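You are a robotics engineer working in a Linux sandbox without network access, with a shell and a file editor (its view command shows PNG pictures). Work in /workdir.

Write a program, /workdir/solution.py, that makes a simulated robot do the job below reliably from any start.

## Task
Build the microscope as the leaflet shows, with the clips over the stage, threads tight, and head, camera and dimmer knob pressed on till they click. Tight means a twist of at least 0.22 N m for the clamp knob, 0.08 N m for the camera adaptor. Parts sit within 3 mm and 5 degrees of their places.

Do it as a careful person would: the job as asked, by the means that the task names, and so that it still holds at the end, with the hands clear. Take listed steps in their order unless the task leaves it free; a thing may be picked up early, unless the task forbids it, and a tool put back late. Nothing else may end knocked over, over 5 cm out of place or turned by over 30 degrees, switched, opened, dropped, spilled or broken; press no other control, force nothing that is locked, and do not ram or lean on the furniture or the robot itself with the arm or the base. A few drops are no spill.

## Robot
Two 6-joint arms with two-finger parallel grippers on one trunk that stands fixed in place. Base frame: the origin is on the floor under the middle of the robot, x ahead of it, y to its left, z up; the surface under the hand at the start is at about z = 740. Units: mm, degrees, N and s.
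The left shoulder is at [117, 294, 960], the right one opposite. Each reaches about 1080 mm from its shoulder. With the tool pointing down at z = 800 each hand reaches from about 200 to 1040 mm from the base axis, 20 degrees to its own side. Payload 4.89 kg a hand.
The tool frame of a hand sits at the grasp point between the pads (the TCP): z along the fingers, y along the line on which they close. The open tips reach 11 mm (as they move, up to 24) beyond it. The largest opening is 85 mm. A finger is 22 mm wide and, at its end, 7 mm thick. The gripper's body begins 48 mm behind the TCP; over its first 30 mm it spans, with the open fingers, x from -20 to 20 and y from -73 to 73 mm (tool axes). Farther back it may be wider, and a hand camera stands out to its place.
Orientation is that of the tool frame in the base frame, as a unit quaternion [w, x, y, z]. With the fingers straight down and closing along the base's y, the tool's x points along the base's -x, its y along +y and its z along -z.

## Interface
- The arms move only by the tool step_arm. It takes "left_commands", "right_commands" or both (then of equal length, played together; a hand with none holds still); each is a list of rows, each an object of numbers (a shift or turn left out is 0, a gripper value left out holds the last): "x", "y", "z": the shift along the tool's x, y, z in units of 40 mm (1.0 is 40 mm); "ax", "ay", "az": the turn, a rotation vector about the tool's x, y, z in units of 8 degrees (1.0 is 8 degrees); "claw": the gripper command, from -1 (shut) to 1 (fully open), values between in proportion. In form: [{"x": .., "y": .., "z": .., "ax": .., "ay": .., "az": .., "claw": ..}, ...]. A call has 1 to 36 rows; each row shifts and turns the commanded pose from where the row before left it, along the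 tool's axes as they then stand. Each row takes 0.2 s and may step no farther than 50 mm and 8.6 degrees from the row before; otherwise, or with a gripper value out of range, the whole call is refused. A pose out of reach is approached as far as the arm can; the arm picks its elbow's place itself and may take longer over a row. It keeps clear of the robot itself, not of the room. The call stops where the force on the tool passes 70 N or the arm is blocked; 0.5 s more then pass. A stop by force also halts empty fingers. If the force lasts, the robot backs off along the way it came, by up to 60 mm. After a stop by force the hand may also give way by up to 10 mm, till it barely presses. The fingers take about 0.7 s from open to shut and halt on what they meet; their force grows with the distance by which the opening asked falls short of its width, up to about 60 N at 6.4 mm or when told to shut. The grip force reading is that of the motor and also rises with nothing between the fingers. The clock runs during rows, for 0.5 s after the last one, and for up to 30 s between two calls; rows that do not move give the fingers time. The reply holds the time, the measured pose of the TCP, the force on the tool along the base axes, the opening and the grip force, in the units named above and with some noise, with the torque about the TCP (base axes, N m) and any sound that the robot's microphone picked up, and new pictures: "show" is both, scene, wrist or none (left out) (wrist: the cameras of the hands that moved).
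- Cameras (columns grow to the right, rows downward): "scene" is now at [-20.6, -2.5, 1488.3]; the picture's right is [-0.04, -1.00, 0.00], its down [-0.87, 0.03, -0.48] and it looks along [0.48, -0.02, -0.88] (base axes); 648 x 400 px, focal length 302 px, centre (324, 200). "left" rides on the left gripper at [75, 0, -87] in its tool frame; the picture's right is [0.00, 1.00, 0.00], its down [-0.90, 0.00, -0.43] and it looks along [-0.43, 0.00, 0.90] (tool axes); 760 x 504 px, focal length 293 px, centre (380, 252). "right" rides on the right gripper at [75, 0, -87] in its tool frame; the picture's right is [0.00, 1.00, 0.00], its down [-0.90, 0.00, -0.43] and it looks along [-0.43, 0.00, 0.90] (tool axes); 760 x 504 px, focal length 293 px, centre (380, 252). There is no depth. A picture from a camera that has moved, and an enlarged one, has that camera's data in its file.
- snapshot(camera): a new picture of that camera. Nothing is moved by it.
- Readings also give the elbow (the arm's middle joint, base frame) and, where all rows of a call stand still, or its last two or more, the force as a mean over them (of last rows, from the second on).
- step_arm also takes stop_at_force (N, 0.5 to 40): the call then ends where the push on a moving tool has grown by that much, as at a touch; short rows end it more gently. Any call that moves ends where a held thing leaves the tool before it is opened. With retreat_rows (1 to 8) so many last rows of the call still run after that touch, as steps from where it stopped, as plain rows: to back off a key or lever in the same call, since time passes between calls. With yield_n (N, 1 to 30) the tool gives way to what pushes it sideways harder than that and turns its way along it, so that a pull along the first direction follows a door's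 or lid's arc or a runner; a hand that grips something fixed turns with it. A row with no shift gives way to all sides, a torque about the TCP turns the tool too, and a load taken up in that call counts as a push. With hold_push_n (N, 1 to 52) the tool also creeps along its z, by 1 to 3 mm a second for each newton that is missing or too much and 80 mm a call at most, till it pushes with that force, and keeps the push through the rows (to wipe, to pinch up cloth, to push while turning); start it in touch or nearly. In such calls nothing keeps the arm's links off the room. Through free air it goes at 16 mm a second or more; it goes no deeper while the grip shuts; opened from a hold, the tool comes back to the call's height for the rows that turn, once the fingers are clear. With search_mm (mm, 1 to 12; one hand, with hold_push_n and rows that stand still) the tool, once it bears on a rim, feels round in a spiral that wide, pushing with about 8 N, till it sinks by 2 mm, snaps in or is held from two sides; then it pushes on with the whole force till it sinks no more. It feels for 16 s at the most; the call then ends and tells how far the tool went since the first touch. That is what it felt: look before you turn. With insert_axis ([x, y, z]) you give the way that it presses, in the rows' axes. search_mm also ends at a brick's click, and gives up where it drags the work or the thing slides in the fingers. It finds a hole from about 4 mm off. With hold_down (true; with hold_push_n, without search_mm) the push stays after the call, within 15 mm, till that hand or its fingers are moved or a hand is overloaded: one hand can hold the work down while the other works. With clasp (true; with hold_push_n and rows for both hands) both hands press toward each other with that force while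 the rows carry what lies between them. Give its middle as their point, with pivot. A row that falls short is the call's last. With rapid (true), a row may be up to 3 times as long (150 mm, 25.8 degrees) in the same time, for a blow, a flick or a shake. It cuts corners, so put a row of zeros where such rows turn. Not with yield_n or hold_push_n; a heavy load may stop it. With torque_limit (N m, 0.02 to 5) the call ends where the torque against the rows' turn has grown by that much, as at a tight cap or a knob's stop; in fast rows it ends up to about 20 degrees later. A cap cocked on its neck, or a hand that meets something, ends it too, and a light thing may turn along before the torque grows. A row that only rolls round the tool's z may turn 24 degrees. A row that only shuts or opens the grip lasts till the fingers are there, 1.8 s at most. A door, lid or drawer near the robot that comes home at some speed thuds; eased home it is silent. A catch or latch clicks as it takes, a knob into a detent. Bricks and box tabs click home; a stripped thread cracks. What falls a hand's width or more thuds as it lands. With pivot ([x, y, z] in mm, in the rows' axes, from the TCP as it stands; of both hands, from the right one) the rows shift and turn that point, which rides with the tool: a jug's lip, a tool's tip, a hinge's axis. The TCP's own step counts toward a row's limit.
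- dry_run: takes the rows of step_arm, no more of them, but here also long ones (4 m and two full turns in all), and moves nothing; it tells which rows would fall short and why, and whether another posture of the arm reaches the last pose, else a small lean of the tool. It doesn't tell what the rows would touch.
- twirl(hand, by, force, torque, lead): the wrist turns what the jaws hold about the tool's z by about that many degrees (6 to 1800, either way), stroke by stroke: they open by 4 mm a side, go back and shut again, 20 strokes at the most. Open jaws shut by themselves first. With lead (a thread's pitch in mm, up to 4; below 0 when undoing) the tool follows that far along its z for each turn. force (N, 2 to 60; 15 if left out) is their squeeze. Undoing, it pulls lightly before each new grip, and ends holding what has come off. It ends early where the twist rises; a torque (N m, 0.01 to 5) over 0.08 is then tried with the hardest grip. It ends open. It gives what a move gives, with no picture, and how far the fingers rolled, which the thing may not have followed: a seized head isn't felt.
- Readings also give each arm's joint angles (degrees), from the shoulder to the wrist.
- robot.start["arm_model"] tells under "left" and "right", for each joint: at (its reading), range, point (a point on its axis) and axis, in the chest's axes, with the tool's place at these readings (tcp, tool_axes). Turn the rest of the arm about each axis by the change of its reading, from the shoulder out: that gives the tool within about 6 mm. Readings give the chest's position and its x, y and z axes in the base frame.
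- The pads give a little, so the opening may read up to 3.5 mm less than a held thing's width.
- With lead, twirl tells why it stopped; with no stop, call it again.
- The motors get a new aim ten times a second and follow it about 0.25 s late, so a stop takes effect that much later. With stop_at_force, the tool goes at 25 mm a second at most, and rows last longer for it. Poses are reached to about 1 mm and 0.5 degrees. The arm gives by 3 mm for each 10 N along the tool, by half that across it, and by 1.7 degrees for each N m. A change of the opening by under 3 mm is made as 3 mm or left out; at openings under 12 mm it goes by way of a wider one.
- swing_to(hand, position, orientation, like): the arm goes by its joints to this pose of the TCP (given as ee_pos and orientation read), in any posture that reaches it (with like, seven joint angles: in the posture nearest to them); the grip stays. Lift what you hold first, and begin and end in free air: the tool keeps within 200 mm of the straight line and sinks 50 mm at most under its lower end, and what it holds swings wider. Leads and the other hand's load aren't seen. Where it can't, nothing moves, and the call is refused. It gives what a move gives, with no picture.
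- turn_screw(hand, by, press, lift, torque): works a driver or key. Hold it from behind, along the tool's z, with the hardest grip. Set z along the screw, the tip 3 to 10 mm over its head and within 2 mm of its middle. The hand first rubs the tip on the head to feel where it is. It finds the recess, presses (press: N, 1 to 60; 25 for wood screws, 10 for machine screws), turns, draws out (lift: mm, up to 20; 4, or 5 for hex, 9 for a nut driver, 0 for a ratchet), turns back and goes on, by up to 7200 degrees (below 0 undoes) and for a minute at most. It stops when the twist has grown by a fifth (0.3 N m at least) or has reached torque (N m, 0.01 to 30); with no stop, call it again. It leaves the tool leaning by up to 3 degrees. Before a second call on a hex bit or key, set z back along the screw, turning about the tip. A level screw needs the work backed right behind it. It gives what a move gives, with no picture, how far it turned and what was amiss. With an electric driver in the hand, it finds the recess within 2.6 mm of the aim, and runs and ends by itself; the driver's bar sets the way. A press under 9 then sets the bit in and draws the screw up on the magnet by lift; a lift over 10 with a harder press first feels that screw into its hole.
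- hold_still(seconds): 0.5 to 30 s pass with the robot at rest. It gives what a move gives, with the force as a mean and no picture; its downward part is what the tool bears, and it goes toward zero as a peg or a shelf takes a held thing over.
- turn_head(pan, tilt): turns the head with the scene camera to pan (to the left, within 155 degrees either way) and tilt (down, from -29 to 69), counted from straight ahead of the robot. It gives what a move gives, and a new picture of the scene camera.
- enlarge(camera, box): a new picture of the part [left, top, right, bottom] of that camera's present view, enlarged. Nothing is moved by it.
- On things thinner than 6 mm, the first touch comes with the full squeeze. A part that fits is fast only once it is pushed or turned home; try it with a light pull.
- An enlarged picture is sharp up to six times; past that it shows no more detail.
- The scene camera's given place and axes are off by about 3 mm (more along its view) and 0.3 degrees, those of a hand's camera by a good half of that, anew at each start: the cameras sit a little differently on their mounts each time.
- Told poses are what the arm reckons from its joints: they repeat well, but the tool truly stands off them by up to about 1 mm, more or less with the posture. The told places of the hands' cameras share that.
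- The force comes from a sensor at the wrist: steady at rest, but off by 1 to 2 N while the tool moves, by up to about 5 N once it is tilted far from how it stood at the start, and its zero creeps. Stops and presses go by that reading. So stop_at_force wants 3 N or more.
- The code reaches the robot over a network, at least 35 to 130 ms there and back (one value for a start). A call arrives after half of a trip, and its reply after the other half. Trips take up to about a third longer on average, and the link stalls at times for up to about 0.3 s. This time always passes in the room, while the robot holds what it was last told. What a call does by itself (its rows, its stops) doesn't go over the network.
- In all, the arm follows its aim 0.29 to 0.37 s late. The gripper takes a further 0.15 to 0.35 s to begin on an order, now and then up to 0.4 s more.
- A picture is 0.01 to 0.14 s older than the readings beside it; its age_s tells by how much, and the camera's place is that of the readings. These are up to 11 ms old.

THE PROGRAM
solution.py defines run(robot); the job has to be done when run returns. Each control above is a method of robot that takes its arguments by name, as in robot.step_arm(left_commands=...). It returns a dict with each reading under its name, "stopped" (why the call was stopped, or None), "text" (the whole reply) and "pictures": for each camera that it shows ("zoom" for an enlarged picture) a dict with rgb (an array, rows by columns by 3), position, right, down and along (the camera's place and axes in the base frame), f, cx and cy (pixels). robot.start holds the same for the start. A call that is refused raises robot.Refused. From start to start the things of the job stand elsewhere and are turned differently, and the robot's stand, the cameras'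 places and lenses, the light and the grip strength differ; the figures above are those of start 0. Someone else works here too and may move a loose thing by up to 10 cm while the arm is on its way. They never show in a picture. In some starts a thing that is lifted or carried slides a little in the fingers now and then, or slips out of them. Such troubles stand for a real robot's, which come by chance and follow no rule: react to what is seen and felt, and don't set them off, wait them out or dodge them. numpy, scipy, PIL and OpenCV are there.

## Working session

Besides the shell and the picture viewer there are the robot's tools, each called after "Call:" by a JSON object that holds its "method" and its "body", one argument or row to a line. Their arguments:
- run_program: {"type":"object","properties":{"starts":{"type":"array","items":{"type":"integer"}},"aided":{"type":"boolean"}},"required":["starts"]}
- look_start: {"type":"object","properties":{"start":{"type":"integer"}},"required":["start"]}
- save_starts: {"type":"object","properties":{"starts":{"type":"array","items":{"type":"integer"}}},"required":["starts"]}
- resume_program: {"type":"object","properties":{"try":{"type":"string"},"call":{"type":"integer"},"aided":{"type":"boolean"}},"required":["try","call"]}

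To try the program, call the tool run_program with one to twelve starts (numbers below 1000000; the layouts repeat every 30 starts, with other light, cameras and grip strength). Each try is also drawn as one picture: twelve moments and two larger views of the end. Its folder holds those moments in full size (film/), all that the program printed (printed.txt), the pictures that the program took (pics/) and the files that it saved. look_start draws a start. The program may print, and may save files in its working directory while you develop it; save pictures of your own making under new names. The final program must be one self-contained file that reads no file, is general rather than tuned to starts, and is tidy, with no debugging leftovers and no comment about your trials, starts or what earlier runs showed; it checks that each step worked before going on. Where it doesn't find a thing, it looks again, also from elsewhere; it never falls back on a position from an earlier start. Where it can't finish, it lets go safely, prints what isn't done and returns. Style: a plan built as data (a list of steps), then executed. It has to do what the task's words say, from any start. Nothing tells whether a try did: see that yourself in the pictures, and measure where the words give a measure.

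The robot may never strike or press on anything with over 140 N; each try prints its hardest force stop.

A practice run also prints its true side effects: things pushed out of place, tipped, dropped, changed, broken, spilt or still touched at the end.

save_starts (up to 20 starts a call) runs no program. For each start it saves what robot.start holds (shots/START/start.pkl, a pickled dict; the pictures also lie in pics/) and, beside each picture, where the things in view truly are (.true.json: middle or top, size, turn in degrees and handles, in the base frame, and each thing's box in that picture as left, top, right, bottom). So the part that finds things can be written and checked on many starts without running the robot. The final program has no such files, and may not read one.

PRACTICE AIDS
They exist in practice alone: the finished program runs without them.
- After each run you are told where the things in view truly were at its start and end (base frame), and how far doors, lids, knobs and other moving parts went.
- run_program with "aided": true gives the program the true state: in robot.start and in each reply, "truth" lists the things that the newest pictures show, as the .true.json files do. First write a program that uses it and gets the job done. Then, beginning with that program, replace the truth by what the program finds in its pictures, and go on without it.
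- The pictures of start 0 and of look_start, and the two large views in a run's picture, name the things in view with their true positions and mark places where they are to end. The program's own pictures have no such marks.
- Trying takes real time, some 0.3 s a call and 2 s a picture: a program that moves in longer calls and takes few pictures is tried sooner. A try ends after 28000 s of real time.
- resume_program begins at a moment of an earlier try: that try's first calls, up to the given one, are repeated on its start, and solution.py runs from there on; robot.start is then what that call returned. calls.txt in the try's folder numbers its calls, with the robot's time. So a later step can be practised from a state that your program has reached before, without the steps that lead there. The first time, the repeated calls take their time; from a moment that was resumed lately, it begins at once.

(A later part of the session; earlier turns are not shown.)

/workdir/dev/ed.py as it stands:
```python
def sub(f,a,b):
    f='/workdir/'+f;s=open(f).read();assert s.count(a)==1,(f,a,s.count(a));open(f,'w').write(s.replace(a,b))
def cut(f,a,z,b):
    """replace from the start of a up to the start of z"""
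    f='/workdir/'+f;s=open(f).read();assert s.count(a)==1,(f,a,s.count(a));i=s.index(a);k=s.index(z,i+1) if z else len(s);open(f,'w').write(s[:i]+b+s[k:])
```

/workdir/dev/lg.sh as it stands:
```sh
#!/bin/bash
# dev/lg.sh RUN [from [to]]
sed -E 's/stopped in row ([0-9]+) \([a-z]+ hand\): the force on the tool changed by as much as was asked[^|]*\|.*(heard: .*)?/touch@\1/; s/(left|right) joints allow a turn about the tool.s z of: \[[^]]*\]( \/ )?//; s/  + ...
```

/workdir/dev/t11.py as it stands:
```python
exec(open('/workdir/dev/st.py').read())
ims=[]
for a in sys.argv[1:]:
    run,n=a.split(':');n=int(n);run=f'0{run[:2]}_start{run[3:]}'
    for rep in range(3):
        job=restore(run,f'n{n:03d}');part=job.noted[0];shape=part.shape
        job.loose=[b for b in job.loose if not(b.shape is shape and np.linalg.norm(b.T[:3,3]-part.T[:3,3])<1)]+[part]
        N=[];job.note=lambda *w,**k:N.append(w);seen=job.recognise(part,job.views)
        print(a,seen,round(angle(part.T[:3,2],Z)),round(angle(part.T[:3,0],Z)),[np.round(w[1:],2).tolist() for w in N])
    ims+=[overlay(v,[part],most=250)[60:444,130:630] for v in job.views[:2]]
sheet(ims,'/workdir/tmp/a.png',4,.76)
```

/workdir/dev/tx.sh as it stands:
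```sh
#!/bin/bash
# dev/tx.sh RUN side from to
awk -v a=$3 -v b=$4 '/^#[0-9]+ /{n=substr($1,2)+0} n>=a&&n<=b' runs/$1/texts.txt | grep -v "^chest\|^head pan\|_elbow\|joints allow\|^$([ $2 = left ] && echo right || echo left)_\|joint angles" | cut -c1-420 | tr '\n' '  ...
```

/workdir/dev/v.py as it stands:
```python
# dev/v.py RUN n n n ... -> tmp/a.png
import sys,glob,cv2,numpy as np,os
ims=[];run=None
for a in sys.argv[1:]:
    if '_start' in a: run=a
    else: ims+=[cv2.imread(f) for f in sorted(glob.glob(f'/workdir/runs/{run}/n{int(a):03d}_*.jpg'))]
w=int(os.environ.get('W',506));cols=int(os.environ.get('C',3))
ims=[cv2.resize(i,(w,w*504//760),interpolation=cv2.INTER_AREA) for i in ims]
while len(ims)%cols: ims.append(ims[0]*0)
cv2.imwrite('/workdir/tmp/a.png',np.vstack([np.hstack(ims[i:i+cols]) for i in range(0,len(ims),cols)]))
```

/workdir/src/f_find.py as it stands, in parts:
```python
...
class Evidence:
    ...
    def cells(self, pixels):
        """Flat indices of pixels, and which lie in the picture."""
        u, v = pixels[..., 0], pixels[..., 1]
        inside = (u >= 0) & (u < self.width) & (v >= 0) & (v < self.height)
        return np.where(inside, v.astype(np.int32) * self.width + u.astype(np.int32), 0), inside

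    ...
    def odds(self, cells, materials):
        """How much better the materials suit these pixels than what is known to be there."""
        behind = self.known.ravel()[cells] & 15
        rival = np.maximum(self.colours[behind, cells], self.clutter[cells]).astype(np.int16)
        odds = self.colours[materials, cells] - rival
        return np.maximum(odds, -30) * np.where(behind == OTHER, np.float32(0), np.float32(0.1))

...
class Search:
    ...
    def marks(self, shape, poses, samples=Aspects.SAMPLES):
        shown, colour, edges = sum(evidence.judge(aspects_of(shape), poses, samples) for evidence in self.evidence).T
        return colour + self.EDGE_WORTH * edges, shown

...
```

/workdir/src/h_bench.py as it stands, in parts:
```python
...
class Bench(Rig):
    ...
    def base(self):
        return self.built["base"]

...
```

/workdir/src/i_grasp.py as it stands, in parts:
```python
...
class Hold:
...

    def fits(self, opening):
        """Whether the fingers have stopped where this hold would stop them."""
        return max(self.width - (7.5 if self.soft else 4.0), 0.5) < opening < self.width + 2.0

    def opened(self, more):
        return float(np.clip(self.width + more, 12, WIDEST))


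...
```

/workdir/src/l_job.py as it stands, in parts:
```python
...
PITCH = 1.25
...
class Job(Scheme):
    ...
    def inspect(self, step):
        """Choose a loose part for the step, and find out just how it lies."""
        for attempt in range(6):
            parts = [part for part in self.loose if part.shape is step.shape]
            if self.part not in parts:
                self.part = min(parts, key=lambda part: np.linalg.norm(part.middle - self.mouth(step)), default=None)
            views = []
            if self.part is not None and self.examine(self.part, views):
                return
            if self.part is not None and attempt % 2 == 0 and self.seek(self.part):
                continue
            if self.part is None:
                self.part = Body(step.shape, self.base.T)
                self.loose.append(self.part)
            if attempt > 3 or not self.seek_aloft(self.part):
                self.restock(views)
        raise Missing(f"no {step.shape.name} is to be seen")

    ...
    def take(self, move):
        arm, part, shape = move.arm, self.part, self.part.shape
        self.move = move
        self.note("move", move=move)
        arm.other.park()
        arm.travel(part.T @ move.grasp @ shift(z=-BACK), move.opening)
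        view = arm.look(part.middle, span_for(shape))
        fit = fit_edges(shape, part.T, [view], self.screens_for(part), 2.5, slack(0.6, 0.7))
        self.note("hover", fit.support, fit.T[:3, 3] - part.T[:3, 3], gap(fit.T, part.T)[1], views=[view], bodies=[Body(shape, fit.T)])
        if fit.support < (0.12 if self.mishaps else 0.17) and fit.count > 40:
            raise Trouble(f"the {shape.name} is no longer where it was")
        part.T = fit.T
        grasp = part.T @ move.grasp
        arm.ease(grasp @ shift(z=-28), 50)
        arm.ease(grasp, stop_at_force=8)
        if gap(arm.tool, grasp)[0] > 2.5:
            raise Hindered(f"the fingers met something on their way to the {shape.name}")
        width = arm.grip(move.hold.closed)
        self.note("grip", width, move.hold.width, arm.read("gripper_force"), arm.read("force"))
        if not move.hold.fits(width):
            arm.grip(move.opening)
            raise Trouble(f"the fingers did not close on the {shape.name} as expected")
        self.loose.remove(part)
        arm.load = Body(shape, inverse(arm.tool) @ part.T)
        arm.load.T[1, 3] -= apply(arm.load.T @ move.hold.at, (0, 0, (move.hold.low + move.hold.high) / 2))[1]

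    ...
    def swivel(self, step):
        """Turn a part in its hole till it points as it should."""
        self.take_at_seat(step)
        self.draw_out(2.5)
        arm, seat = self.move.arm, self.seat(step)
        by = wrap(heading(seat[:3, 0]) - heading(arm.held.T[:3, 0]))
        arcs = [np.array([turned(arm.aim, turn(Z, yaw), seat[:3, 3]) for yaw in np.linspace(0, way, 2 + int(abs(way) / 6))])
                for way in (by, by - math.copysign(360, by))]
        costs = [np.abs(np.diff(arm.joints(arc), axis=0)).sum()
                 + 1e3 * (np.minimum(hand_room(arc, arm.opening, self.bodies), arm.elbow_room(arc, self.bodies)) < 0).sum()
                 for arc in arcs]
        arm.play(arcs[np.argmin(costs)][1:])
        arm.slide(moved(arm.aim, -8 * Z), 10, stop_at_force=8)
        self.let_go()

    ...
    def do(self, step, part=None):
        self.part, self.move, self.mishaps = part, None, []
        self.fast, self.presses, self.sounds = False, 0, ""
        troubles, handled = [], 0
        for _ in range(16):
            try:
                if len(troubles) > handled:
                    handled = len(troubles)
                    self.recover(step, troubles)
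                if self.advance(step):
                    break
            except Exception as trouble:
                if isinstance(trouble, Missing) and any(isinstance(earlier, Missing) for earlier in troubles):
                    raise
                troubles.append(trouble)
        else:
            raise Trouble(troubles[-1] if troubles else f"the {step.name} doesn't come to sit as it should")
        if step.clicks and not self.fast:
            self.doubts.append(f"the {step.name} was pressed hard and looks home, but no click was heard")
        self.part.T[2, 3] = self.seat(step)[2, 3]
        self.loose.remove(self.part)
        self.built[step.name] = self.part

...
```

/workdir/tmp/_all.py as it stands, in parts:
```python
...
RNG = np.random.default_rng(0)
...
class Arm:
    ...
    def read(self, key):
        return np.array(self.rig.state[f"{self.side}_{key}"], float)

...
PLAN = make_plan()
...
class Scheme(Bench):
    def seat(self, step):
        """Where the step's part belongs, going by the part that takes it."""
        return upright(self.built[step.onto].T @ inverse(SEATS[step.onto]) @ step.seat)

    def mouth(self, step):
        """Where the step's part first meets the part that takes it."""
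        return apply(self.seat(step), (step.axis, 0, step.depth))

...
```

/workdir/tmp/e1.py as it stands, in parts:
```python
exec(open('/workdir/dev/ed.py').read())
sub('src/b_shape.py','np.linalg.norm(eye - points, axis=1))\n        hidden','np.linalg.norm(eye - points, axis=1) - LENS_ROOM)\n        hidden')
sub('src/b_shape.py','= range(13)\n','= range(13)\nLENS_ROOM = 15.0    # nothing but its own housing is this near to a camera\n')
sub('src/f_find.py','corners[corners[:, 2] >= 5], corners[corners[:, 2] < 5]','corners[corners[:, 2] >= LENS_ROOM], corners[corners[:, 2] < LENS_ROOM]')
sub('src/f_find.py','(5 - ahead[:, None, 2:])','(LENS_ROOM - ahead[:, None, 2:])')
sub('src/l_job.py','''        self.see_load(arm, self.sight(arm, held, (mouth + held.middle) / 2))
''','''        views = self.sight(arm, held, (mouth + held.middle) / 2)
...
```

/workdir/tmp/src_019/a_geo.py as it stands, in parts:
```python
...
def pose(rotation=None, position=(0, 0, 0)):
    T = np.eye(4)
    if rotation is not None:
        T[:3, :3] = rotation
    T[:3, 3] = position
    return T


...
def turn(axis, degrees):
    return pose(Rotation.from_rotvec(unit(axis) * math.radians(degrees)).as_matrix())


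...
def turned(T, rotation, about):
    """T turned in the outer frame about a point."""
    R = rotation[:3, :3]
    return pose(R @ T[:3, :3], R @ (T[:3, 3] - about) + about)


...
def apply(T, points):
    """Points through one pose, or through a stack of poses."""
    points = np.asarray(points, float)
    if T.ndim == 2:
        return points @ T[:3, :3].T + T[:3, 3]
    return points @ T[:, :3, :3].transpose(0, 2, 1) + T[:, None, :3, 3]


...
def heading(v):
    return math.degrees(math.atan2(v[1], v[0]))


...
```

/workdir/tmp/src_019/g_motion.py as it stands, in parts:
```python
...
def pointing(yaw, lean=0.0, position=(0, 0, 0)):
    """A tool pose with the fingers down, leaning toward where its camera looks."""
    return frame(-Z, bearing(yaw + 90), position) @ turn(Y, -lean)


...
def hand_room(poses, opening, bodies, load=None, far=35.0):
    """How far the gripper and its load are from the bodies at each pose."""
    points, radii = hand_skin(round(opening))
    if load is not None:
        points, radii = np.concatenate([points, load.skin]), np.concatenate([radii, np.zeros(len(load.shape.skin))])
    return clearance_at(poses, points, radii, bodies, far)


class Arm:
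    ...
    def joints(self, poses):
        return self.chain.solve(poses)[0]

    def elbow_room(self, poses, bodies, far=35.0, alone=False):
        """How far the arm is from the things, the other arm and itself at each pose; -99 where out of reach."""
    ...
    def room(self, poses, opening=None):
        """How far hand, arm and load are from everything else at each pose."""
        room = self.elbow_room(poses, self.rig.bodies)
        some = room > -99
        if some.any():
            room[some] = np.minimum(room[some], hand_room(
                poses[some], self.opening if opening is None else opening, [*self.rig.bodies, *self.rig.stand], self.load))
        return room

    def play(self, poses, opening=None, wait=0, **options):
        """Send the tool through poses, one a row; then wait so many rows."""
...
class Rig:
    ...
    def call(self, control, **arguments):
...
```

```bash
cd /workdir && bash dev/lg.sh 019_start7 | awk '/^== 18 /,/^end/' | grep -v "track\|line up\|colours" | cut -c1-200 | tail -n +11; grep -h " grip .* 35 " runs/01[6-9]_*/log.txt | awk '{print $3"/"$5}' | tr '\n' ' '; python dev/v.py 019_start7 96 98 100; grep -n "right_opening: 27.5" -B14 -A2 runs/019_start7/texts.txt | grep -v "left_\|chest\|joint\|elbow" | head -24
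```

```text
 1833s TROUBLE the fingers did not close on the eye cup as expected
 1840s inspect True [ 356.8 -209.9 759. ] 0.40 ERR [-1.2 0.1 0. ] tilt 0 0 [99]
 1840s move right w 35 open 49.00 cost 6.37 slants [15. 15.] tip [ 1. -1.1 6.6] cam 161 to [477. 10. 973.] 0
 1844s hover 0.65 [ 0.01 -0.08 -0.07] 0.22 ERR [-1.2 0.1 -0. ] tilt 0 0 [100]
 # 732 step_arm | stopped in row 3 (right hand): the held thing left the tool; the commanded pose is now the measured one
 1850s grip 29.90 35 3.9 [ 0.1 -3. 1.7]
 1863s load [0.47, 0.22, 0.22, 0.15, 0.24, 0.21, 0.48, 0.47, 0.18, 0.18, 0.17, 0.15] 488 [-0.25 0.06 -0.35] [ 0.05 0.08 -0.03] ERR [-1.7 0.5 -0.7] tilt 0 0 PRIOR [-1.5 0.4 -0.3] [101]
 1870s touch 6.31 8.70 [-0.1 -3.3 1.8]
 1872s down -0.29 [ 0.1 -4.3 2. ]
 1875s check [0.57, 0.34, 0.2] 489 [ 0.14 0.19 -0.07] [-0.12 0.17 -0.01] lean 0.58 0.63 ERR [-1.6 0.8 -0.5] tilt 0 0 [102]
== 19 right eye cup call 749 t 1875 real 2533
 1891s inspect True [ 358.4 -279.3 758.9] 0.10 ERR [-1.6 0.6 -0.1] tilt 0 0 [103]
 1891s move right w 35 open 49.00 cost 6.25 slants [15. 15.] tip [0.3 1.5 6.6] cam -131 to [477. -57. 973.] 0
 1896s hover 0.68 [ 0.01 -0.14 -0.12] 0.14 ERR [-1.6 0.5 -0.2] tilt 0 0 [104]
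 # 760 step_arm | stopped in row 3 (right hand): the held thing left the tool; the commanded pose is now the measured one
 1902s grip 29.70 35 4.3 [ 0.5 -3.7 1.2]
 1917s load [0.49, 0.2, 0.51, 0.29, 0.21, 0.24, 0.51, 0.51, 0.17, 0.14, 0.16, 0.13] 477 [-0.5 0.99 -0.58] [ 0.19 -0.18 0.15] ERR [-1.6 1. -0.8] tilt 0 0 PRIOR [-1.1 -0. -0.3] [105]
 1924s touch 7.54 8.70 [ 0.3 -3.9 2. ]
 # 770 step_arm 10 3 | the right tool went since the first touch: [2.3, -1.2, 0.3]
 1942s searched 0.02 [-4.4 -2. 9.1]
 1943s down -0.18 [-1.2 -2.2 3.8]
 1947s check [0.63, 0.37, 0.22] 441 [ 1.33 -0.09 -0.23] [-0.14 0.19 -0.02] lean 0.63 0.47 ERR [-1. 0.8 -0.6] tilt 0 1 [106]
 1957s review [0.54 0.54 0.07 0.02] 0.18 [107]
 1974s review [0.44 0.44 0.05 0.01] -2.25 [108]
end real 2706 cpu 258 520 MB
30.40/3.7 29.60/2.9 29.30/4.8 30.00/3.4 30.00/3.5 34.80/25.4 31.70/11.1 29.90/5.8 29.30/6.8 30.00/4.3 30.40/3.4 30.10/2.0 30.10/2.7 28.30/5.0 30.10/13.2 29.40/3.5 30.40/3.4 30.40/4.0 29.60/5.3 30.10/3.5 30.40/4.0 28.80/4.1 29.20/6.2 30.00/6.7 30.00/4.1 30.40/4.6 30.40/5.3 28.80/4.9 30.10/4.5 29.90/4.5 30.40/4.6 30.40/5.0 30.40/5.5 30.00/12.7 30.00/4.6 28.50/7.4 30.40/5.0 30.10/4.4 30.10/4.5 30.40/4.4 30.40/4.7 30.40/4.7 27.50/7.0 27.50/7.2 29.90/3.9 29.70/4.3 6893-right_ee_pos: [656.7, -286.4, 776.2]
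6894-right_orientation: [-0.386, -0.092, 0.917, -0.041]
6895-right_force: [2.7, -3.6, 0.0]
6896-right_mean force: [2.7, -3.47, 0.07]
6897-right_moment: [0.32, 0.3, -0.39]
6898:right_opening: 27.5
6899-right_gripper_force: 52.5
--
6906-#474 step_arm {'stop_at_force': 8}
6907-t: 1194.5
6916-right_ee_pos: [656.7, -286.4, 806.4]
6917-right_orientation: [-0.386, -0.092, 0.917, -0.041]
6918-right_force: [1.5, -3.7, -0.2]
6919-right_moment: [0.34, 0.16, -0.41]
6920:right_opening: 27.5
6921-right_gripper_force: 52.9
--
6928-#475 step_arm {}
6929-t: 1200.3
6938-right_ee_pos: [770.8, -289.7, 799.7]
6939-right_orientation: [0.356, -0.343, 0.857, 0.144]
6940-right_force: [-0.6, -0.5, 1.5]
6941-right_moment: [-0.11, 0.09, -0.02]
6942:right_opening: 27.5
```

```bash
cd /workdir && bash dev/tx.sh 019_start7 right 704 733 | grep -A1 -B1 "gripper_force: [1-9]" | cut -c1-420; for r in 019_start42 019_start31; do n=$(grep -B1 " grip .* 35 " runs/$r/log.txt | grep -o "# [0-9]*" | head -1 | tr -dc 0-9); [ -n "$n" ] && bash dev/tx.sh $r right $n $((n+2)) | cut -c1-420; done
```

```text
#709 step_arm {'stop_at_force': 8} t: 1806.1 ee_pos: [357.9, -205.7, 779.0] orientation: [0.081, 0.763, -0.635, 0.095] force: [0.1, -3.2, 1.7] moment: [0.42, 0.05, 0.05] opening: 49.3 gripper_force: 0.0
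#710 step_arm {} t: 1808.1 ee_pos: [358.1, -205.7, 779.3] orientation: [0.081, 0.763, -0.634, 0.096] force: [0.1, -2.8, 3.0] mean force: [0.18, -2.82, 2.0] moment: [0.37, 0.14, 0.03] opening: 27.5 gripper_force: 7.0
#711 step_arm {} t: 1809.8 ee_pos: [358.1, -205.7, 779.3] orientation: [0.08, 0.763, -0.635, 0.095] force: [0.5, -3.1, 1.4] mean force: [0.34, -2.9, 1.56] moment: [0.4, 0.1, 0.03] opening: 49.3 gripper_force: 0.1
--
#720 step_arm {'stop_at_force': 8} t: 1829.1 ee_pos: [356.9, -205.0, 778.5] orientation: [0.101, 0.592, 0.795, -0.081] force: [-0.1, -2.5, 1.1] moment: [0.3, 0.03, 0.04] opening: 49.3 gripper_force: 0.1
#721 step_arm {} t: 1831.1 ee_pos: [356.9, -204.9, 778.9] orientation: [0.101, 0.592, 0.795, -0.081] force: [-0.2, -2.9, 2.0] mean force: [-0.15, -2.8, 1.75] moment: [0.38, 0.11, 0.03] opening: 27.5 gripper_force: 7.2
#722 step_arm {} t: 1832.8 ee_pos: [356.9, -205.0, 779.0] orientation: [0.099, 0.592, 0.796, -0.077] force: [-0.3, -3.2, 1.3] mean force: [-0.19, -3.05, 1.72] moment: [0.42, 0.01, 0.06] opening: 49.3 gripper_force: 0.0
--
#731 step_arm {'stop_at_force': 8} t: 1847.6 ee_pos: [361.3, -211.5, 778.6] orientation: [-0.129, 0.171, 0.977, 0.024] force: [-0.1, -3.6, 1.0] moment: [0.46, -0.01, -0.1] opening: 49.3 gripper_force: 0.0
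#732 step_arm {} t: 1849.8 ee_pos: [361.3, -211.0, 778.6] orientation: [-0.129, 0.168, 0.977, 0.023] force: [0.1, -3.0, 1.7] mean force: [0.06, -3.74, 1.87] moment: [0.37, -0.01, -0.09] opening: 29.9 gripper_force: 3.9 stopped in row 3 (right hand): the held thing left the tool; the commanded pose is now the measured one
#733 step_arm {'stop_at_force': 8} t: 1851.8 ee_pos: [361.2, -210.8, 808.1] orientation: [-0.128, 0.168, 0.977, 0.023] force: [-0.3, -3.6, 1.3] moment: [0.46, -0.03, -0.12] opening: 29.7 gripper_force: 4.1 
#714 step_arm {} t: 1784.5 ee_pos: [339.8, -299.9, 1299.9] orientation: [0.0, 0.003, 1.0, -0.002] force: [-1.5, 0.2, -0.3] mean force: [-1.57, 0.41, -0.57] moment: [-0.03, -0.23, -0.04] opening: 31.5 gripper_force: 0.1 stopped in row 3 (left hand): the held thing left the tool; the commanded pose is now the measured one
#715 step_arm {'stop_at_force': 8} t: 1785.6 ee_pos: [339.7, -299.9, 1299.9] orientation: [0.0, 0.003, 1.0, -0.001] force: [-1.6, 0.7, -0.3] moment: [-0.1, -0.25, -0.03] opening: 31.5 gripper_force: 0.1 stopped in row 4 (left hand): the held thing left the tool; the commanded pose is now the measured one
#716 step_arm {} t: 1787.2 ee_pos: [339.7, -299.9, 1299.9] orientation: [0.0, 0.003, 1.0, -0.002] force: [-1.6, 0.2, -0.7] mean force: [-1.55, 0.42, -0.57] moment: [-0.03, -0.24, -0.03] opening: 31.5 gripper_force: 0.1 
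```

```bash
cd /workdir && python - <<'E'
exec(open('/workdir/dev/ed.py').read())
cut('src/i_grasp.py','    def fits(self, opening):','    def opened(','''    def fits(self, opening, force):
        """Whether the fingers have stopped where this hold would stop them, and press on something."""
        return force > 1.0 and max(self.width - (10.0 if self.soft else 4.0), 0.5) < opening < self.width + 2.0

''')
sub('src/l_job.py','if not move.hold.fits(width):','if not move.hold.fits(width, arm.read("gripper_force")):')
sub('src/l_job.py','for _ in range(16):','for _ in range(20):')
E
grep -h " grip " runs/01[6-9]_*/log.txt | awk '$5<10{print $3,$4,$5}' | grep -v " 35 "; grep -h -A3 "left the tool" runs/019_start42/log.txt | cut -c1-200 | tail -12; sed -n 1,30p src/a_geo.py; cat dev/build.py; grep -n cKDTree src/*.py
```

```text
12.00 20 0.0
import copy
import itertools
import math
from contextlib import suppress
from dataclasses import dataclass, field
from functools import cache, cached_property

import cv2
import numpy as np
from scipy import ndimage
from scipy.spatial import ConvexHull, cKDTree
from scipy.spatial.transform import Rotation

# ---------------------------------------------------------------------------
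# Geometry: poses are 4 x 4 matrices, lengths mm, angles degrees
# ---------------------------------------------------------------------------

X, Y, Z = np.eye(3)


def unit(v):
    v = np.asarray(v, float)
    return v / np.maximum(np.linalg.norm(v, axis=-1, keepdims=True), 1e-12)


def pose(rotation=None, position=(0, 0, 0)):
    T = np.eye(4)
    if rotation is not None:
        T[:3, :3] = rotation
    T[:3, 3] = position
import glob,sys,re
s=''.join(open(f).read() for f in sorted(glob.glob('/workdir/src/*.py')))
if len(sys.argv)==1:
    s=s.replace('''    def note(self, *words, **things):
        pass

''','')
    s=re.sub(r'^ *(self|job)\.note\(.*\n','',s,flags=re.M)
    s=s.replace('''            seen = self.recognise(part, views)
            if seen:
''','''            if self.recognise(part, views):
''')
    s=s.replace("""            except Trouble as trouble:
                if attempt""","""            except Trouble:
                if attempt""")
    assert 'note' not in s
for f in sys.argv[1:]: s+='\n\n'+open(f).read()
open('/workdir/solution.py','w').write(s);compile(s,'solution.py','exec');print(s.count('\n'),'lines')
src/a_geo.py:11:from scipy.spatial import ConvexHull, cKDTree
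```

```bash
cd /workdir && cat > dev/lint.py <<'E'
import ast,re,collections
s=open('/workdir/solution.py').read();t=ast.parse(s);L=s.split('\n')
for i,l in enumerate(L):
    if len(l)>120: print('long',i+1,len(l),l.strip()[:170])
words=collections.Counter(re.findall(r'[A-Za-z_]\w*',re.sub(r'"""[\s\S]*?"""|#.*','',s)))
for n in ast.walk(t):
    if isinstance(n,(ast.FunctionDef,ast.ClassDef)) and words[n.name]<2 and not n.name.startswith('__') and n.name!='run': print('unused def',n.name)
    if isinstance(n,ast.alias) and words[n.asname or n.name]<2: print('unused import',n.name)
    if isinstance(n,ast.Attribute) and isinstance(n.ctx,ast.Store) and words[n.attr]<2: print('unused attr',n.attr)
    if isinstance(n,ast.FunctionDef):
        st={x.id for x in ast.walk(n) if isinstance(x,ast.Name) and isinstance(x.ctx,ast.Store)}|{a.arg for a in n.args.args}
        ld={x.id for x in ast.walk(n) if isinstance(x,ast.Name) and isinstance(x.ctx,ast.Load)}
        for v in st-ld-{'_','self'}: print('unused var',n.name,v)
for n in t.body:
    if isinstance(n,ast.Assign):
        for x in ast.walk(n.targets[0]):
            if isinstance(x,ast.Name) and words[x.id]<2: print('unused const',x.id)
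E
python dev/build.py && python dev/lint.py
```

```text
2888 lines
long 1131 123 marks[near, 1] = (self.odds(cells[0], aspects.materials[index, :samples]) * shown[0]).mean(1) * aspects.area[index]
long 1420 121 firm = [guess for guess in taken if guess.merit > self.SURE and 2.2 * guess.body.shape.areas.sum() > largest]
long 1422 141 if len(taken) == len(wanted) and (not doubtful or attempt >= 1 and len(wanted) <= 6 and min(g.merit for g in taken) > self.FAIR):
long 1560 123 poses[some], self.opening if opening is None else opening, [*self.rig.bodies, *self.rig.stand], self.load))
long 1617 123 yield A, pointing(heading(-via[:3, 0]), 0, (*via[:2, 3] + RNG.normal(0, 100, 2), top + RNG.uniform(0, 200))), B
long 2219 123 _, firsts, copies = np.unique(poses.reshape(-1, 16).round(3) + 0.0, axis=0, return_index=True, return_inverse=True)
long 2523 124 return self.part is not None and np.linalg.norm((apply(self.part.T, (step.axis, 0, 0)) - self.mouth(step))[:2]) < 25
long 2636 121 """Bring the load to a pose. It is kept low, and rises only beside the microscope, far from the table's edges."""
long 2639 121 spots = apply(self.base.T, [(x, side * y, 0) for x in (10, 50, 90) for side in (1, -1) for y in (120, 150, 190)])
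long 2715 125 self.call("twirl", hand=self.move.arm.side, by=-360 * max(step.depth - height, 1) / PITCH, force=25, lead=-PITCH)
long 2725 124 arcs = [np.array([turned(arm.aim, turn(Z, yaw), seat[:3, 3]) for yaw in np.linspace(0, way, 2 + int(abs(way) / 6))])
long 2728 123 + 1e3 * (np.minimum(hand_room(arc, arm.opening, self.bodies), arm.elbow_room(arc, self.bodies)) < 0).sum()
unused import cKDTree
unused var __init__ a
unused const MATERIALS
```

```bash
cd /workdir && grep -n "MATERIALS" src/*.py dev/*.py | head; grep -n "def __init__" -A8 src/b_shape.py | grep -n " a\b" ; python - <<'E'
exec(open('/workdir/dev/ed.py').read())
sub('src/a_geo.py','import copy\n','''"""Builds the microscope from its kit, as the leaflet shows.

The parts are found by fitting models of them to the cameras' pictures. PLAN lists the leaflet's steps; for each
the program looks at its part, chooses a grasp, puts the part in, presses or screws it home, and looks whether it
sits before it goes on.
"""
import copy
''')
sub('src/a_geo.py','ConvexHull, cKDTree','ConvexHull')
sub('src/f_find.py','''        marks[near, 1] = (self.odds(cells[0], aspects.materials[index, :samples]) * shown[0]).mean(1) * aspects.area[index]
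''','''        colours = self.odds(cells[0], aspects.materials[index, :samples])
        marks[near, 1] = (colours * shown[0]).mean(1) * aspects.area[index]
''')
sub('src/f_find.py','''            firm = [guess for guess in taken if guess.merit > self.SURE and 2.2 * guess.body.shape.areas.sum() > largest]
''','''            firm = [guess for guess in taken
                    if guess.merit > self.SURE and 2.2 * guess.body.shape.areas.sum() > largest]
''')
sub('src/f_find.py','''            if len(taken) == len(wanted) and (not doubtful or attempt >= 1 and len(wanted) <= 6 and min(g.merit for g in taken) > self.FAIR):
''','''            fair = attempt >= 1 and len(wanted) <= 6 and all(guess.merit > self.FAIR for guess in taken)
            if len(taken) == len(wanted) and (fair or not doubtful):
''')
sub('src/g_motion.py','''            room[some] = np.minimum(room[some], hand_room(
                poses[some], self.opening if opening is None else opening, [*self.rig.bodies, *self.rig.stand], self.load))
''','''            opening, bodies = self.opening if opening is None else opening, [*self.rig.bodies, *self.rig.stand]
            room[some] = np.minimum(room[some], hand_room(poses[some], opening, bodies, self.load))
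''')
sub('src/g_motion.py','''            yield A, pointing(heading(-via[:3, 0]), 0, (*via[:2, 3] + RNG.normal(0, 100, 2), top + RNG.uniform(0, 200))), B
''','''            place = (*via[:2, 3] + RNG.normal(0, 100, 2), top + RNG.uniform(0, 200))
            yield A, pointing(heading(-via[:3, 0]), 0, place), B
''')
sub('src/i_grasp.py','''        _, firsts, copies = np.unique(poses.reshape(-1, 16).round(3) + 0.0, axis=0, return_index=True, return_inverse=True)
''','''        rounded = poses.reshape(-1, 16).round(3) + 0.0
        _, firsts, copies = np.unique(rounded, axis=0, return_index=True, return_inverse=True)
''')
sub('src/l_job.py','''        return self.part is not None and np.linalg.norm((apply(self.part.T, (step.axis, 0, 0)) - self.mouth(step))[:2]) < 25
''','''        if self.part is None:
            return False
        return np.linalg.norm((apply(self.part.T, (step.axis, 0, 0)) - self.mouth(step))[:2]) < 25
''')
sub('src/l_job.py','"""Bring the load to a pose. It is kept low, and rises only beside the microscope, far from the table\'s edges."""','"""Bring the load to a pose; it stays low, and rises beside the microscope, far from the table\'s edges."""')
sub('src/l_job.py','''        spots = apply(self.base.T, [(x, side * y, 0) for x in (10, 50, 90) for side in (1, -1) for y in (120, 150, 190)])
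''','''        spots = apply(self.base.T, [(x, y, 0) for x in (10, 50, 90) for y in (120, 150, 190, -120, -150, -190)])
''')
sub('src/l_job.py','''            self.call("twirl", hand=self.move.arm.side, by=-360 * max(step.depth - height, 1) / PITCH, force=25, lead=-PITCH)
''','''            turns = max(step.depth - height, 1) / PITCH
            self.call("twirl", hand=self.move.arm.side, by=-360 * turns, force=25, lead=-PITCH)
''')
cut('src/l_job.py','        arcs = [np.array([turned(arm.aim','        arm.play(arcs[','''        arcs = [np.array([turned(arm.aim, turn(Z, yaw), seat[:3, 3])
                          for yaw in np.linspace(0, way, 2 + int(abs(way) / 6))])
                for way in (by, by - math.copysign(360, by))]
        rooms = [np.minimum(hand_room(arc, arm.opening, self.bodies), arm.elbow_room(arc, self.bodies)) for arc in arcs]
        costs = [np.abs(np.diff(arm.joints(arc), axis=0)).sum() + 1e3 * (room < 0).sum()
                 for arc, room in zip(arcs, rooms)]
''')
E
sed -n 1,150p src/b_shape.py
```

```text
src/b_shape.py:6:MATERIALS = ("black", "grey", "glass", "white", "steel", "red", "blue", "brass",
dev/looks.py:31:    print(MATERIALS[m],len(x),round(best[0],2))
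dev/looks.py:33:txt='LOOKS = np.array([\n'+''.join('    (%s, %s),\n'%(MATERIALS[int(r[0])].upper(),', '.join('%.2f'%v for v in r[1:])) for r in rows)+'])'
19:166-        self.points, self.normals, self.areas, self.materials = (a[keep] for a in faces)

# ---------------------------------------------------------------------------
# Shapes: profiles swept round a point (turned parts) or a rectangle (boxes)
# ---------------------------------------------------------------------------

MATERIALS = ("black", "grey", "glass", "white", "steel", "red", "blue", "brass",
             "yellow", "orange", "mat", "table", "other")
BLACK, GREY, GLASS, WHITE, STEEL, RED, BLUE, BRASS, YELLOW, ORANGE, MAT, TABLE, OTHER = range(13)
LENS_ROOM = 15.0    # nothing but its own housing is this near to a camera


class Solid:
    """A profile swept round a core rectangle, or cut out of its shape's other solids.

    The profile is a closed list of (offset from the core, height[, material from here on])
    that runs outward along the bottom, up the outside and inward along the top.
    """

    def __init__(self, profile, core=(0, 0), at=None, cut=False):
        self.outline = np.array([p[:2] for p in profile], float)
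        self.materials = list(itertools.accumulate(
            profile[1:], lambda last, p: p[2] if len(p) > 2 else last, initial=profile[0][2]))
        self.core = np.array(core, float)
        self.at = np.eye(4) if at is None else at
        self.back = inverse(self.at).astype(np.float32)
        self.cut = cut
        self.hub = -self.core.min()
        self._tabulate()

    def _tabulate(self):
        outline = self.outline.copy()
        outline[outline[:, 0] <= self.hub, 0] -= 50
        self.low = (self.outline.min(0) - (0, 6) - (6 * (self.outline[:, 0].min() > self.hub), 0))
        span = self.outline.max(0) + 6 - self.low
        self.step = max(0.06, math.sqrt(span.prod() / 250e3))
        inside = np.zeros(np.ceil(span / self.step).astype(int)[::-1], np.uint8)
        corners = np.round(((outline - self.low) / self.step - 0.5) * 16).astype(np.int32)
        cv2.fillPoly(inside, [corners], 1, shift=4)
        outward, inward = (cv2.distanceTransform(m, cv2.DIST_L2, cv2.DIST_MASK_PRECISE)
                           for m in (1 - inside, inside))
        self.table = ((outward - np.maximum(inward - 1, 0)) * self.step).astype(np.float32)

    def distance(self, points):
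        p = points @ self.back[:3, :3].T + self.back[:3, 3]
        a = np.abs(p[..., 0]) - np.float32(self.core[0])
        b = np.abs(p[..., 1]) - np.float32(self.core[1])
        d = np.sqrt(np.maximum(a, 0) ** 2 + np.maximum(b, 0) ** 2) + np.minimum(np.maximum(a, b), 0)
        u = (d - float(self.low[0])) / self.step
        v = (p[..., 2] - float(self.low[1])) / self.step
        rows, columns = self.table.shape
        i, j = np.clip(u, 0, columns - 0.5), np.clip(v, 0, rows - 0.5)
        beyond = np.sqrt((u - i) ** 2 + (v - j) ** 2) * self.step
        return self.table[j.astype(np.int32), i.astype(np.int32)] + beyond

    def _stations(self, spacing):
        """Round the outline: a place on the core (-1..1 each way) and the outward direction."""
        stations = []
        corners = [(1, 1), (-1, 1), (-1, -1), (1, -1)]
        arc = 6 if self.core.any() else 12
        for k, corner in enumerate(corners):
            stations += [(*corner, 90 * (k + i / arc)) for i in range(arc)]
            count = math.ceil(2 * self.core[k % 2] / spacing)
            ahead = np.subtract(corners[(k + 1) % 4], corner)
            stations += [(*(corner + ahead * i / count), 90 * (k + 1)) for i in range(count)]
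        return np.array(stations + [(1, 1, 360)], float)

    def mesh(self, spacing):
        """Faces (middle, normal, area, material) and edges (middle, way, normals, crease)."""
        ends = np.roll(self.outline, -1, 0)
        way = unit(ends - self.outline)
        stations = self._stations(spacing)
        phi = np.radians(stations[:, 2])
        out = np.column_stack([np.cos(phi), np.sin(phi)])
        between_stations = unit(out[:-1] + out[1:])
        flip = -1 if self.cut else 1

        def ring(d, z):
            flat = stations[:, :2] * (self.core + min(d, 0)) + max(d, 0) * out
            return np.column_stack([flat, np.full(len(flat), z)])

        def normals(k):
            rise = np.full(len(between_stations), -way[k, 0])
            return flip * np.column_stack([between_stations * way[k, 1], rise])

        faces, edges = [], []
        for k, (start, end) in enumerate(zip(self.outline, ends)):
            if max(start[0], end[0]) <= self.hub:
                continue
            count = math.ceil(np.linalg.norm(end - start) / spacing - 1e-6)
            rings = [ring(*(start + (end - start) * i / count)) for i in range(count + 1)]
            normal, ones = normals(k), np.ones(len(out) - 1)
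            crease = start[0] > self.hub and (way[k] @ way[k - 1] < 0.88 or self.materials[k] != self.materials[k - 1])
            edges.append(((rings[0][1:] + rings[0][:-1]) / 2, np.diff(rings[0], axis=0),
                          normals(k - 1), normal, ones * crease))
            sharp = (stations[:-1, 2] % 90 == 45) & (max(start[0], end[0]) < 0.3)
            for lower, upper in zip(rings, rings[1:]):
                middle, along = (lower + upper) / 2, (upper - lower)[:-1]
                area = np.linalg.norm(np.cross(np.diff(middle, axis=0), along), axis=1)
                faces.append(((middle[1:] + middle[:-1]) / 2, normal, area, ones * self.materials[k]))
                if abs(way[k, 1]) > 0.1:
                    edges.append((middle[:-1], along, np.roll(normal, 1, 0), normal, sharp))
        faces, edges = ([np.concatenate(column) for column in zip(*rows)] for rows in (faces, edges))
        R = self.at[:3, :3].T
        return ([apply(self.at, faces[0]), faces[1] @ R, faces[2], faces[3].astype(int)],
                [apply(self.at, edges[0]), edges[1] @ R, edges[2] @ R, edges[3] @ R, edges[4] > 0])


def lathe(*profile, at=None, cut=False):
    return Solid(profile, at=at, cut=cut)


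def disc(radius, bottom, top, material, chamfer=0.0, at=None):
    c = max(chamfer, 0.01)
    return lathe((0, bottom, material), (radius - c, bottom), (radius, bottom + c), (radius, top - c),
                 (radius - c, top), (0, top), at=at)


def bore(radius, bottom, top, material, at=None, chamfer=0.01, floor=None):
    """A blind hole from above; the rim is at top."""
    return lathe((0, bottom, material if floor is None else floor), (radius, bottom, material),
                 (radius, top - chamfer), (radius + chamfer, top), (radius + chamfer, top + 3, OTHER),
                 (0, top + 3), at=at, cut=True)


def block(size, bottom, top, material, corner=0.0, fillet=0.0, at=None, hole=None, floor=None,
          chamfer=0.8):
    """A box with rounded corners and edges, and a square hole through it or down to a floor."""
    core = np.array(size) / 2 - corner
    arc = np.radians([0, 11, 33.5, 56.5, 79, 90]) if fillet else np.zeros(1)
    profile = [(corner - fillet * (1 - math.sin(a)), bottom + fillet * (1 - math.cos(a))) for a in arc]
    profile += [(d, top + bottom - z) for d, z in reversed(profile)]
    hub = -core.min()
    if hole is None:
        profile = [(hub, bottom), *profile, (hub, top)]
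    else:
        d = hole / 2 + hub
        profile += [(d + chamfer, top), (d, top - chamfer)]
        if floor is None:
            profile += [(d, bottom + chamfer), (d + chamfer, bottom)]
        else:
            profile = [(hub, bottom), *profile, (d, floor), (hub, floor)]
    return Solid([(*profile[0], material), *profile[1:]], core, at)


def thin_out(points, spacing):
    """Indices of about one point in each cell of this size."""
    return np.unique(np.round(points / spacing), axis=0, return_index=True)[1]


class Shape:
```

```bash
cd /workdir && python - <<'E'
exec(open('/workdir/dev/ed.py').read())
sub('src/b_shape.py','''MATERIALS = ("black", "grey", "glass", "white", "steel", "red", "blue", "brass",
             "yellow", "orange", "mat", "table", "other")
BLACK, GREY, GLASS, WHITE, STEEL, RED, BLUE, BRASS, YELLOW, ORANGE, MAT, TABLE, OTHER = range(13)
''','''BLACK, GREY, GLASS, WHITE, STEEL, RED, BLUE, BRASS, YELLOW, ORANGE, MAT, TABLE, OTHER = range(13)      # materials
''')
E
python dev/build.py && python dev/lint.py && OMP_NUM_THREADS=1 python dev/t11.py 17_10:35 18_10:40 19_18:53 19_35:24
```

```text
2901 lines
unused var __init__ a
17_10:35 True 89 95 [[0.28, 0.37, 1.7, 612.0]]
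17_10:35 True 74 98 [[0.3, 0.38, 1.65, 603.0]]
17_10:35 True 73 100 [[0.31, 0.37, 1.65, 603.0]]
18_10:40 True 80 82 [[0.26, 0.32, 2.0, 607.0]]
18_10:40 True 77 91 [[0.26, 0.31, 2.0, 602.0]]
18_10:40 True 89 92 [[0.23, 0.34, 2.0, 612.0]]
19_18:53 True 0 90 [[0.34, 0.94, 2.0, 260.0]]
19_18:53 True 0 90 [[0.33, 0.95, 2.0, 260.0]]
19_18:53 True 0 90 [[0.35, 0.96, 2.0, 257.0]]
19_35:24 True 126 105 [[0.22, 0.32, 4.0, 956.0]]
19_35:24 True 127 107 [[0.21, 0.32, 4.0, 918.0]]
19_35:24 True 127 92 [[0.22, 0.28, 4.0, 1123.0]]
```

Call:
{"method": "run_program", "body": {
  "starts": [65,78]
}}

```text
start 65: the program ran to its end; ended at 1871 s after 774 calls; force stops 0; side effects: none; picture: runs/020_start65/film.png
truly, at the start (base frame, mm): stage plate middle [333.0, -52.0, 756.0], turned 136.0 degrees; stage clip middle [318.0, 137.0, 752.0], turned 23.0 degrees; stage clip middle [540.0, 118.0, 756.0], turned 111.0 degrees; long spacer middle [439.0, 173.0, 770.0], turned -10.0 degrees; short spacer middle [450.0, 282.0, 758.0], turned 84.0 degrees; ring light middle [566.0, 180.0, 764.0], turned -90.0 degrees; focus arm middle [567.0, 253.0, 768.0], turned -90.0 degrees; column washer middle [469.0, 85.0, 754.0], turned 6.0 degrees; zoom body middle [445.0, -171.0, 787.0], turned -90.0 degrees; eye tube middle [388.0, -197.0, 769.0], turned 164.0 degrees; eyepiece middle [420.0, -245.0, 770.0], turned -90.0 degrees; eye cup middle [319.0, -347.0, 754.0], turned 32.0 degrees; eye tube middle [540.0, -223.0, 769.0], turned 61.0 degrees; eyepiece middle [508.0, -151.0, 768.0], turned 140.0 degrees; eye cup middle [313.0, -166.0, 756.0], turned 82.0 degrees; dimmer knob middle [465.0, -358.0, 750.0], turned -1.0 degrees
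truly, at the end (base frame, mm): stage plate middle [495.0, -25.0, 774.0], turned 143.0 degrees; stage clip middle [513.0, -60.0, 776.0], turned 26.0 degrees; stage clip middle [513.0, 10.0, 776.0], turned 154.0 degrees; long spacer middle [590.0, -25.0, 792.0], turned 0.0 degrees; short spacer middle [590.0, -25.0, 848.0], turned 90.0 degrees; ring light middle [537.0, -25.0, 826.0], turned -90.0 degrees; focus arm middle [538.0, -25.0, 874.0], turned -90.0 degrees; column washer middle [591.0, -25.0, 896.0], turned 10.0 degrees; zoom body middle [495.0, -30.0, 871.0], turned -90.0 degrees; eye tube middle [479.0, 9.0, 941.0], turned 165.0 degrees; eyepiece middle [479.0, -59.0, 963.0], turned -88.0 degrees; eye cup middle [479.0, -59.0, 982.0], turned 36.0 degrees; eye tube middle [480.0, -59.0, 941.0], turned 57.0 degrees; eyepiece middle [479.0, 9.0, 963.0], turned 155.0 degrees; eye cup middle [479.0, 9.0, 982.0], turned 39.0 degrees; dimmer knob middle [440.0, -75.0, 780.0], turned 128.0 degrees
The microscope is built.

start 78: the program ran to its end; ended at 1955 s after 780 calls; force stops 0; side effects: none; picture: runs/020_start78/film.png
truly, at the start (base frame, mm): stage plate middle [290.0, 127.0, 756.0], turned -152.0 degrees; stage clip middle [390.0, 266.0, 756.0], turned 30.0 degrees; stage clip middle [413.0, 100.0, 756.0], turned -137.0 degrees; long spacer middle [372.0, -201.0, 770.0], turned 86.0 degrees; short spacer middle [488.0, 87.0, 758.0], turned 165.0 degrees; ring light middle [516.0, 180.0, 764.0], turned -90.0 degrees; focus arm middle [517.0, 253.0, 768.0], turned -90.0 degrees; column washer middle [560.0, 100.0, 754.0], turned -90.0 degrees; zoom body middle [289.0, 24.0, 787.0], turned 138.0 degrees; eye tube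 middle [433.0, -165.0, 769.0], turned -10.0 degrees; eyepiece middle [478.0, -146.0, 768.0], turned 174.0 degrees; eye cup middle [465.0, -220.0, 759.0], turned -151.0 degrees; eye tube middle [337.0, -134.0, 769.0], turned 50.0 degrees; eyepiece middle [277.0, -225.0, 768.0], turned 179.0 degrees; eye cup middle [276.0, -168.0, 759.0], turned -142.0 degrees; dimmer knob middle [294.0, -350.0, 752.0], turned -15.0 degrees
truly, at the end (base frame, mm): stage plate middle [446.0, -25.0, 774.0], turned -143.0 degrees; stage clip middle [463.0, -60.0, 776.0], turned 25.0 degrees; stage clip middle [462.0, 10.0, 776.0], turned 153.0 degrees; long spacer middle [540.0, -25.0, 792.0], turned 90.0 degrees; short spacer middle [540.0, -25.0, 848.0], turned 180.0 degrees; ring light middle [486.0, -25.0, 826.0], turned -90.0 degrees; focus arm middle [488.0, -25.0, 874.0], turned -90.0 degrees; column washer middle [541.0, -25.0, 896.0], turned -97.0 degrees; zoom body middle [445.0, -31.0, 871.0], turned -90.0 degrees; eye tube middle [429.0, -59.0, 941.0], turned -7.0 degrees; eyepiece middle [428.0, 8.0, 963.0], turned -177.0 degrees; eye cup middle [428.0, 8.0, 982.0], turned -166.0 degrees; eye tube middle [428.0, 9.0, 941.0], turned 54.0 degrees; eyepiece middle [429.0, -59.0, 963.0], turned 147.0 degrees; eye cup middle [429.0, -59.0, 982.0], turned -133.0 degrees; dimmer knob middle [390.0, -75.0, 780.0], turned 172.0 degrees
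The microscope is built.
```

```bash
cd /workdir && cp solution.py tmp/clean_020.py && cp -r src tmp/src_020 && ls runs | tail -3 && ls runs/020_start65 runs/020_start65/film | tr '\n' ' ' && grep -c . runs/020_start65/calls.txt && sed -n 1,5p runs/020_start65/calls.txt | cut -c1-200
```

```text
019_start7
020_start65
020_start78
runs/020_start65: calls.txt film film.png pics printed.txt solution.py  runs/020_start65/film: 00_0s.png 01_52s.png 02_84s.png 03_179s.png 04_262s.png 05_426s.png 06_605s.png 07_873s.png 08_1096s.png 09_1369s.png 10_1601s.png 11_1871s.png 774
1 1.5 s step_arm
2 2.6 s step_arm
3 5.4 s step_arm
4 7.7 s step_arm
5 8.8 s turn_head
```

View /workdir/runs/020_start65/film.png

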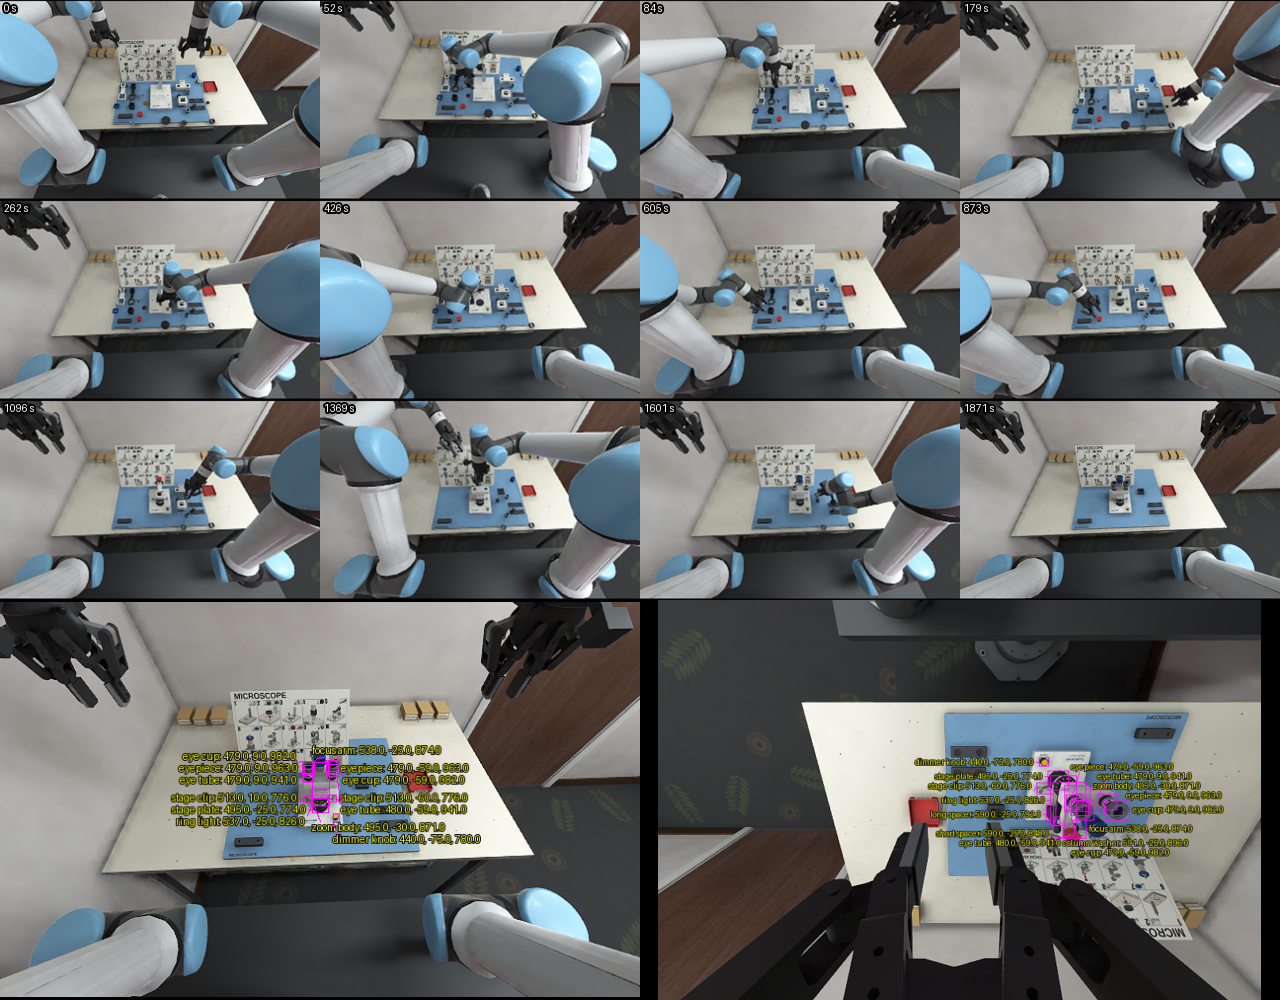

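```bash
cd /workdir && cat tmp/cfg.json && python dev/build.py dev/hooks.py
```

```text
{"bail":3600,"troubles":16}
3057 lines
```

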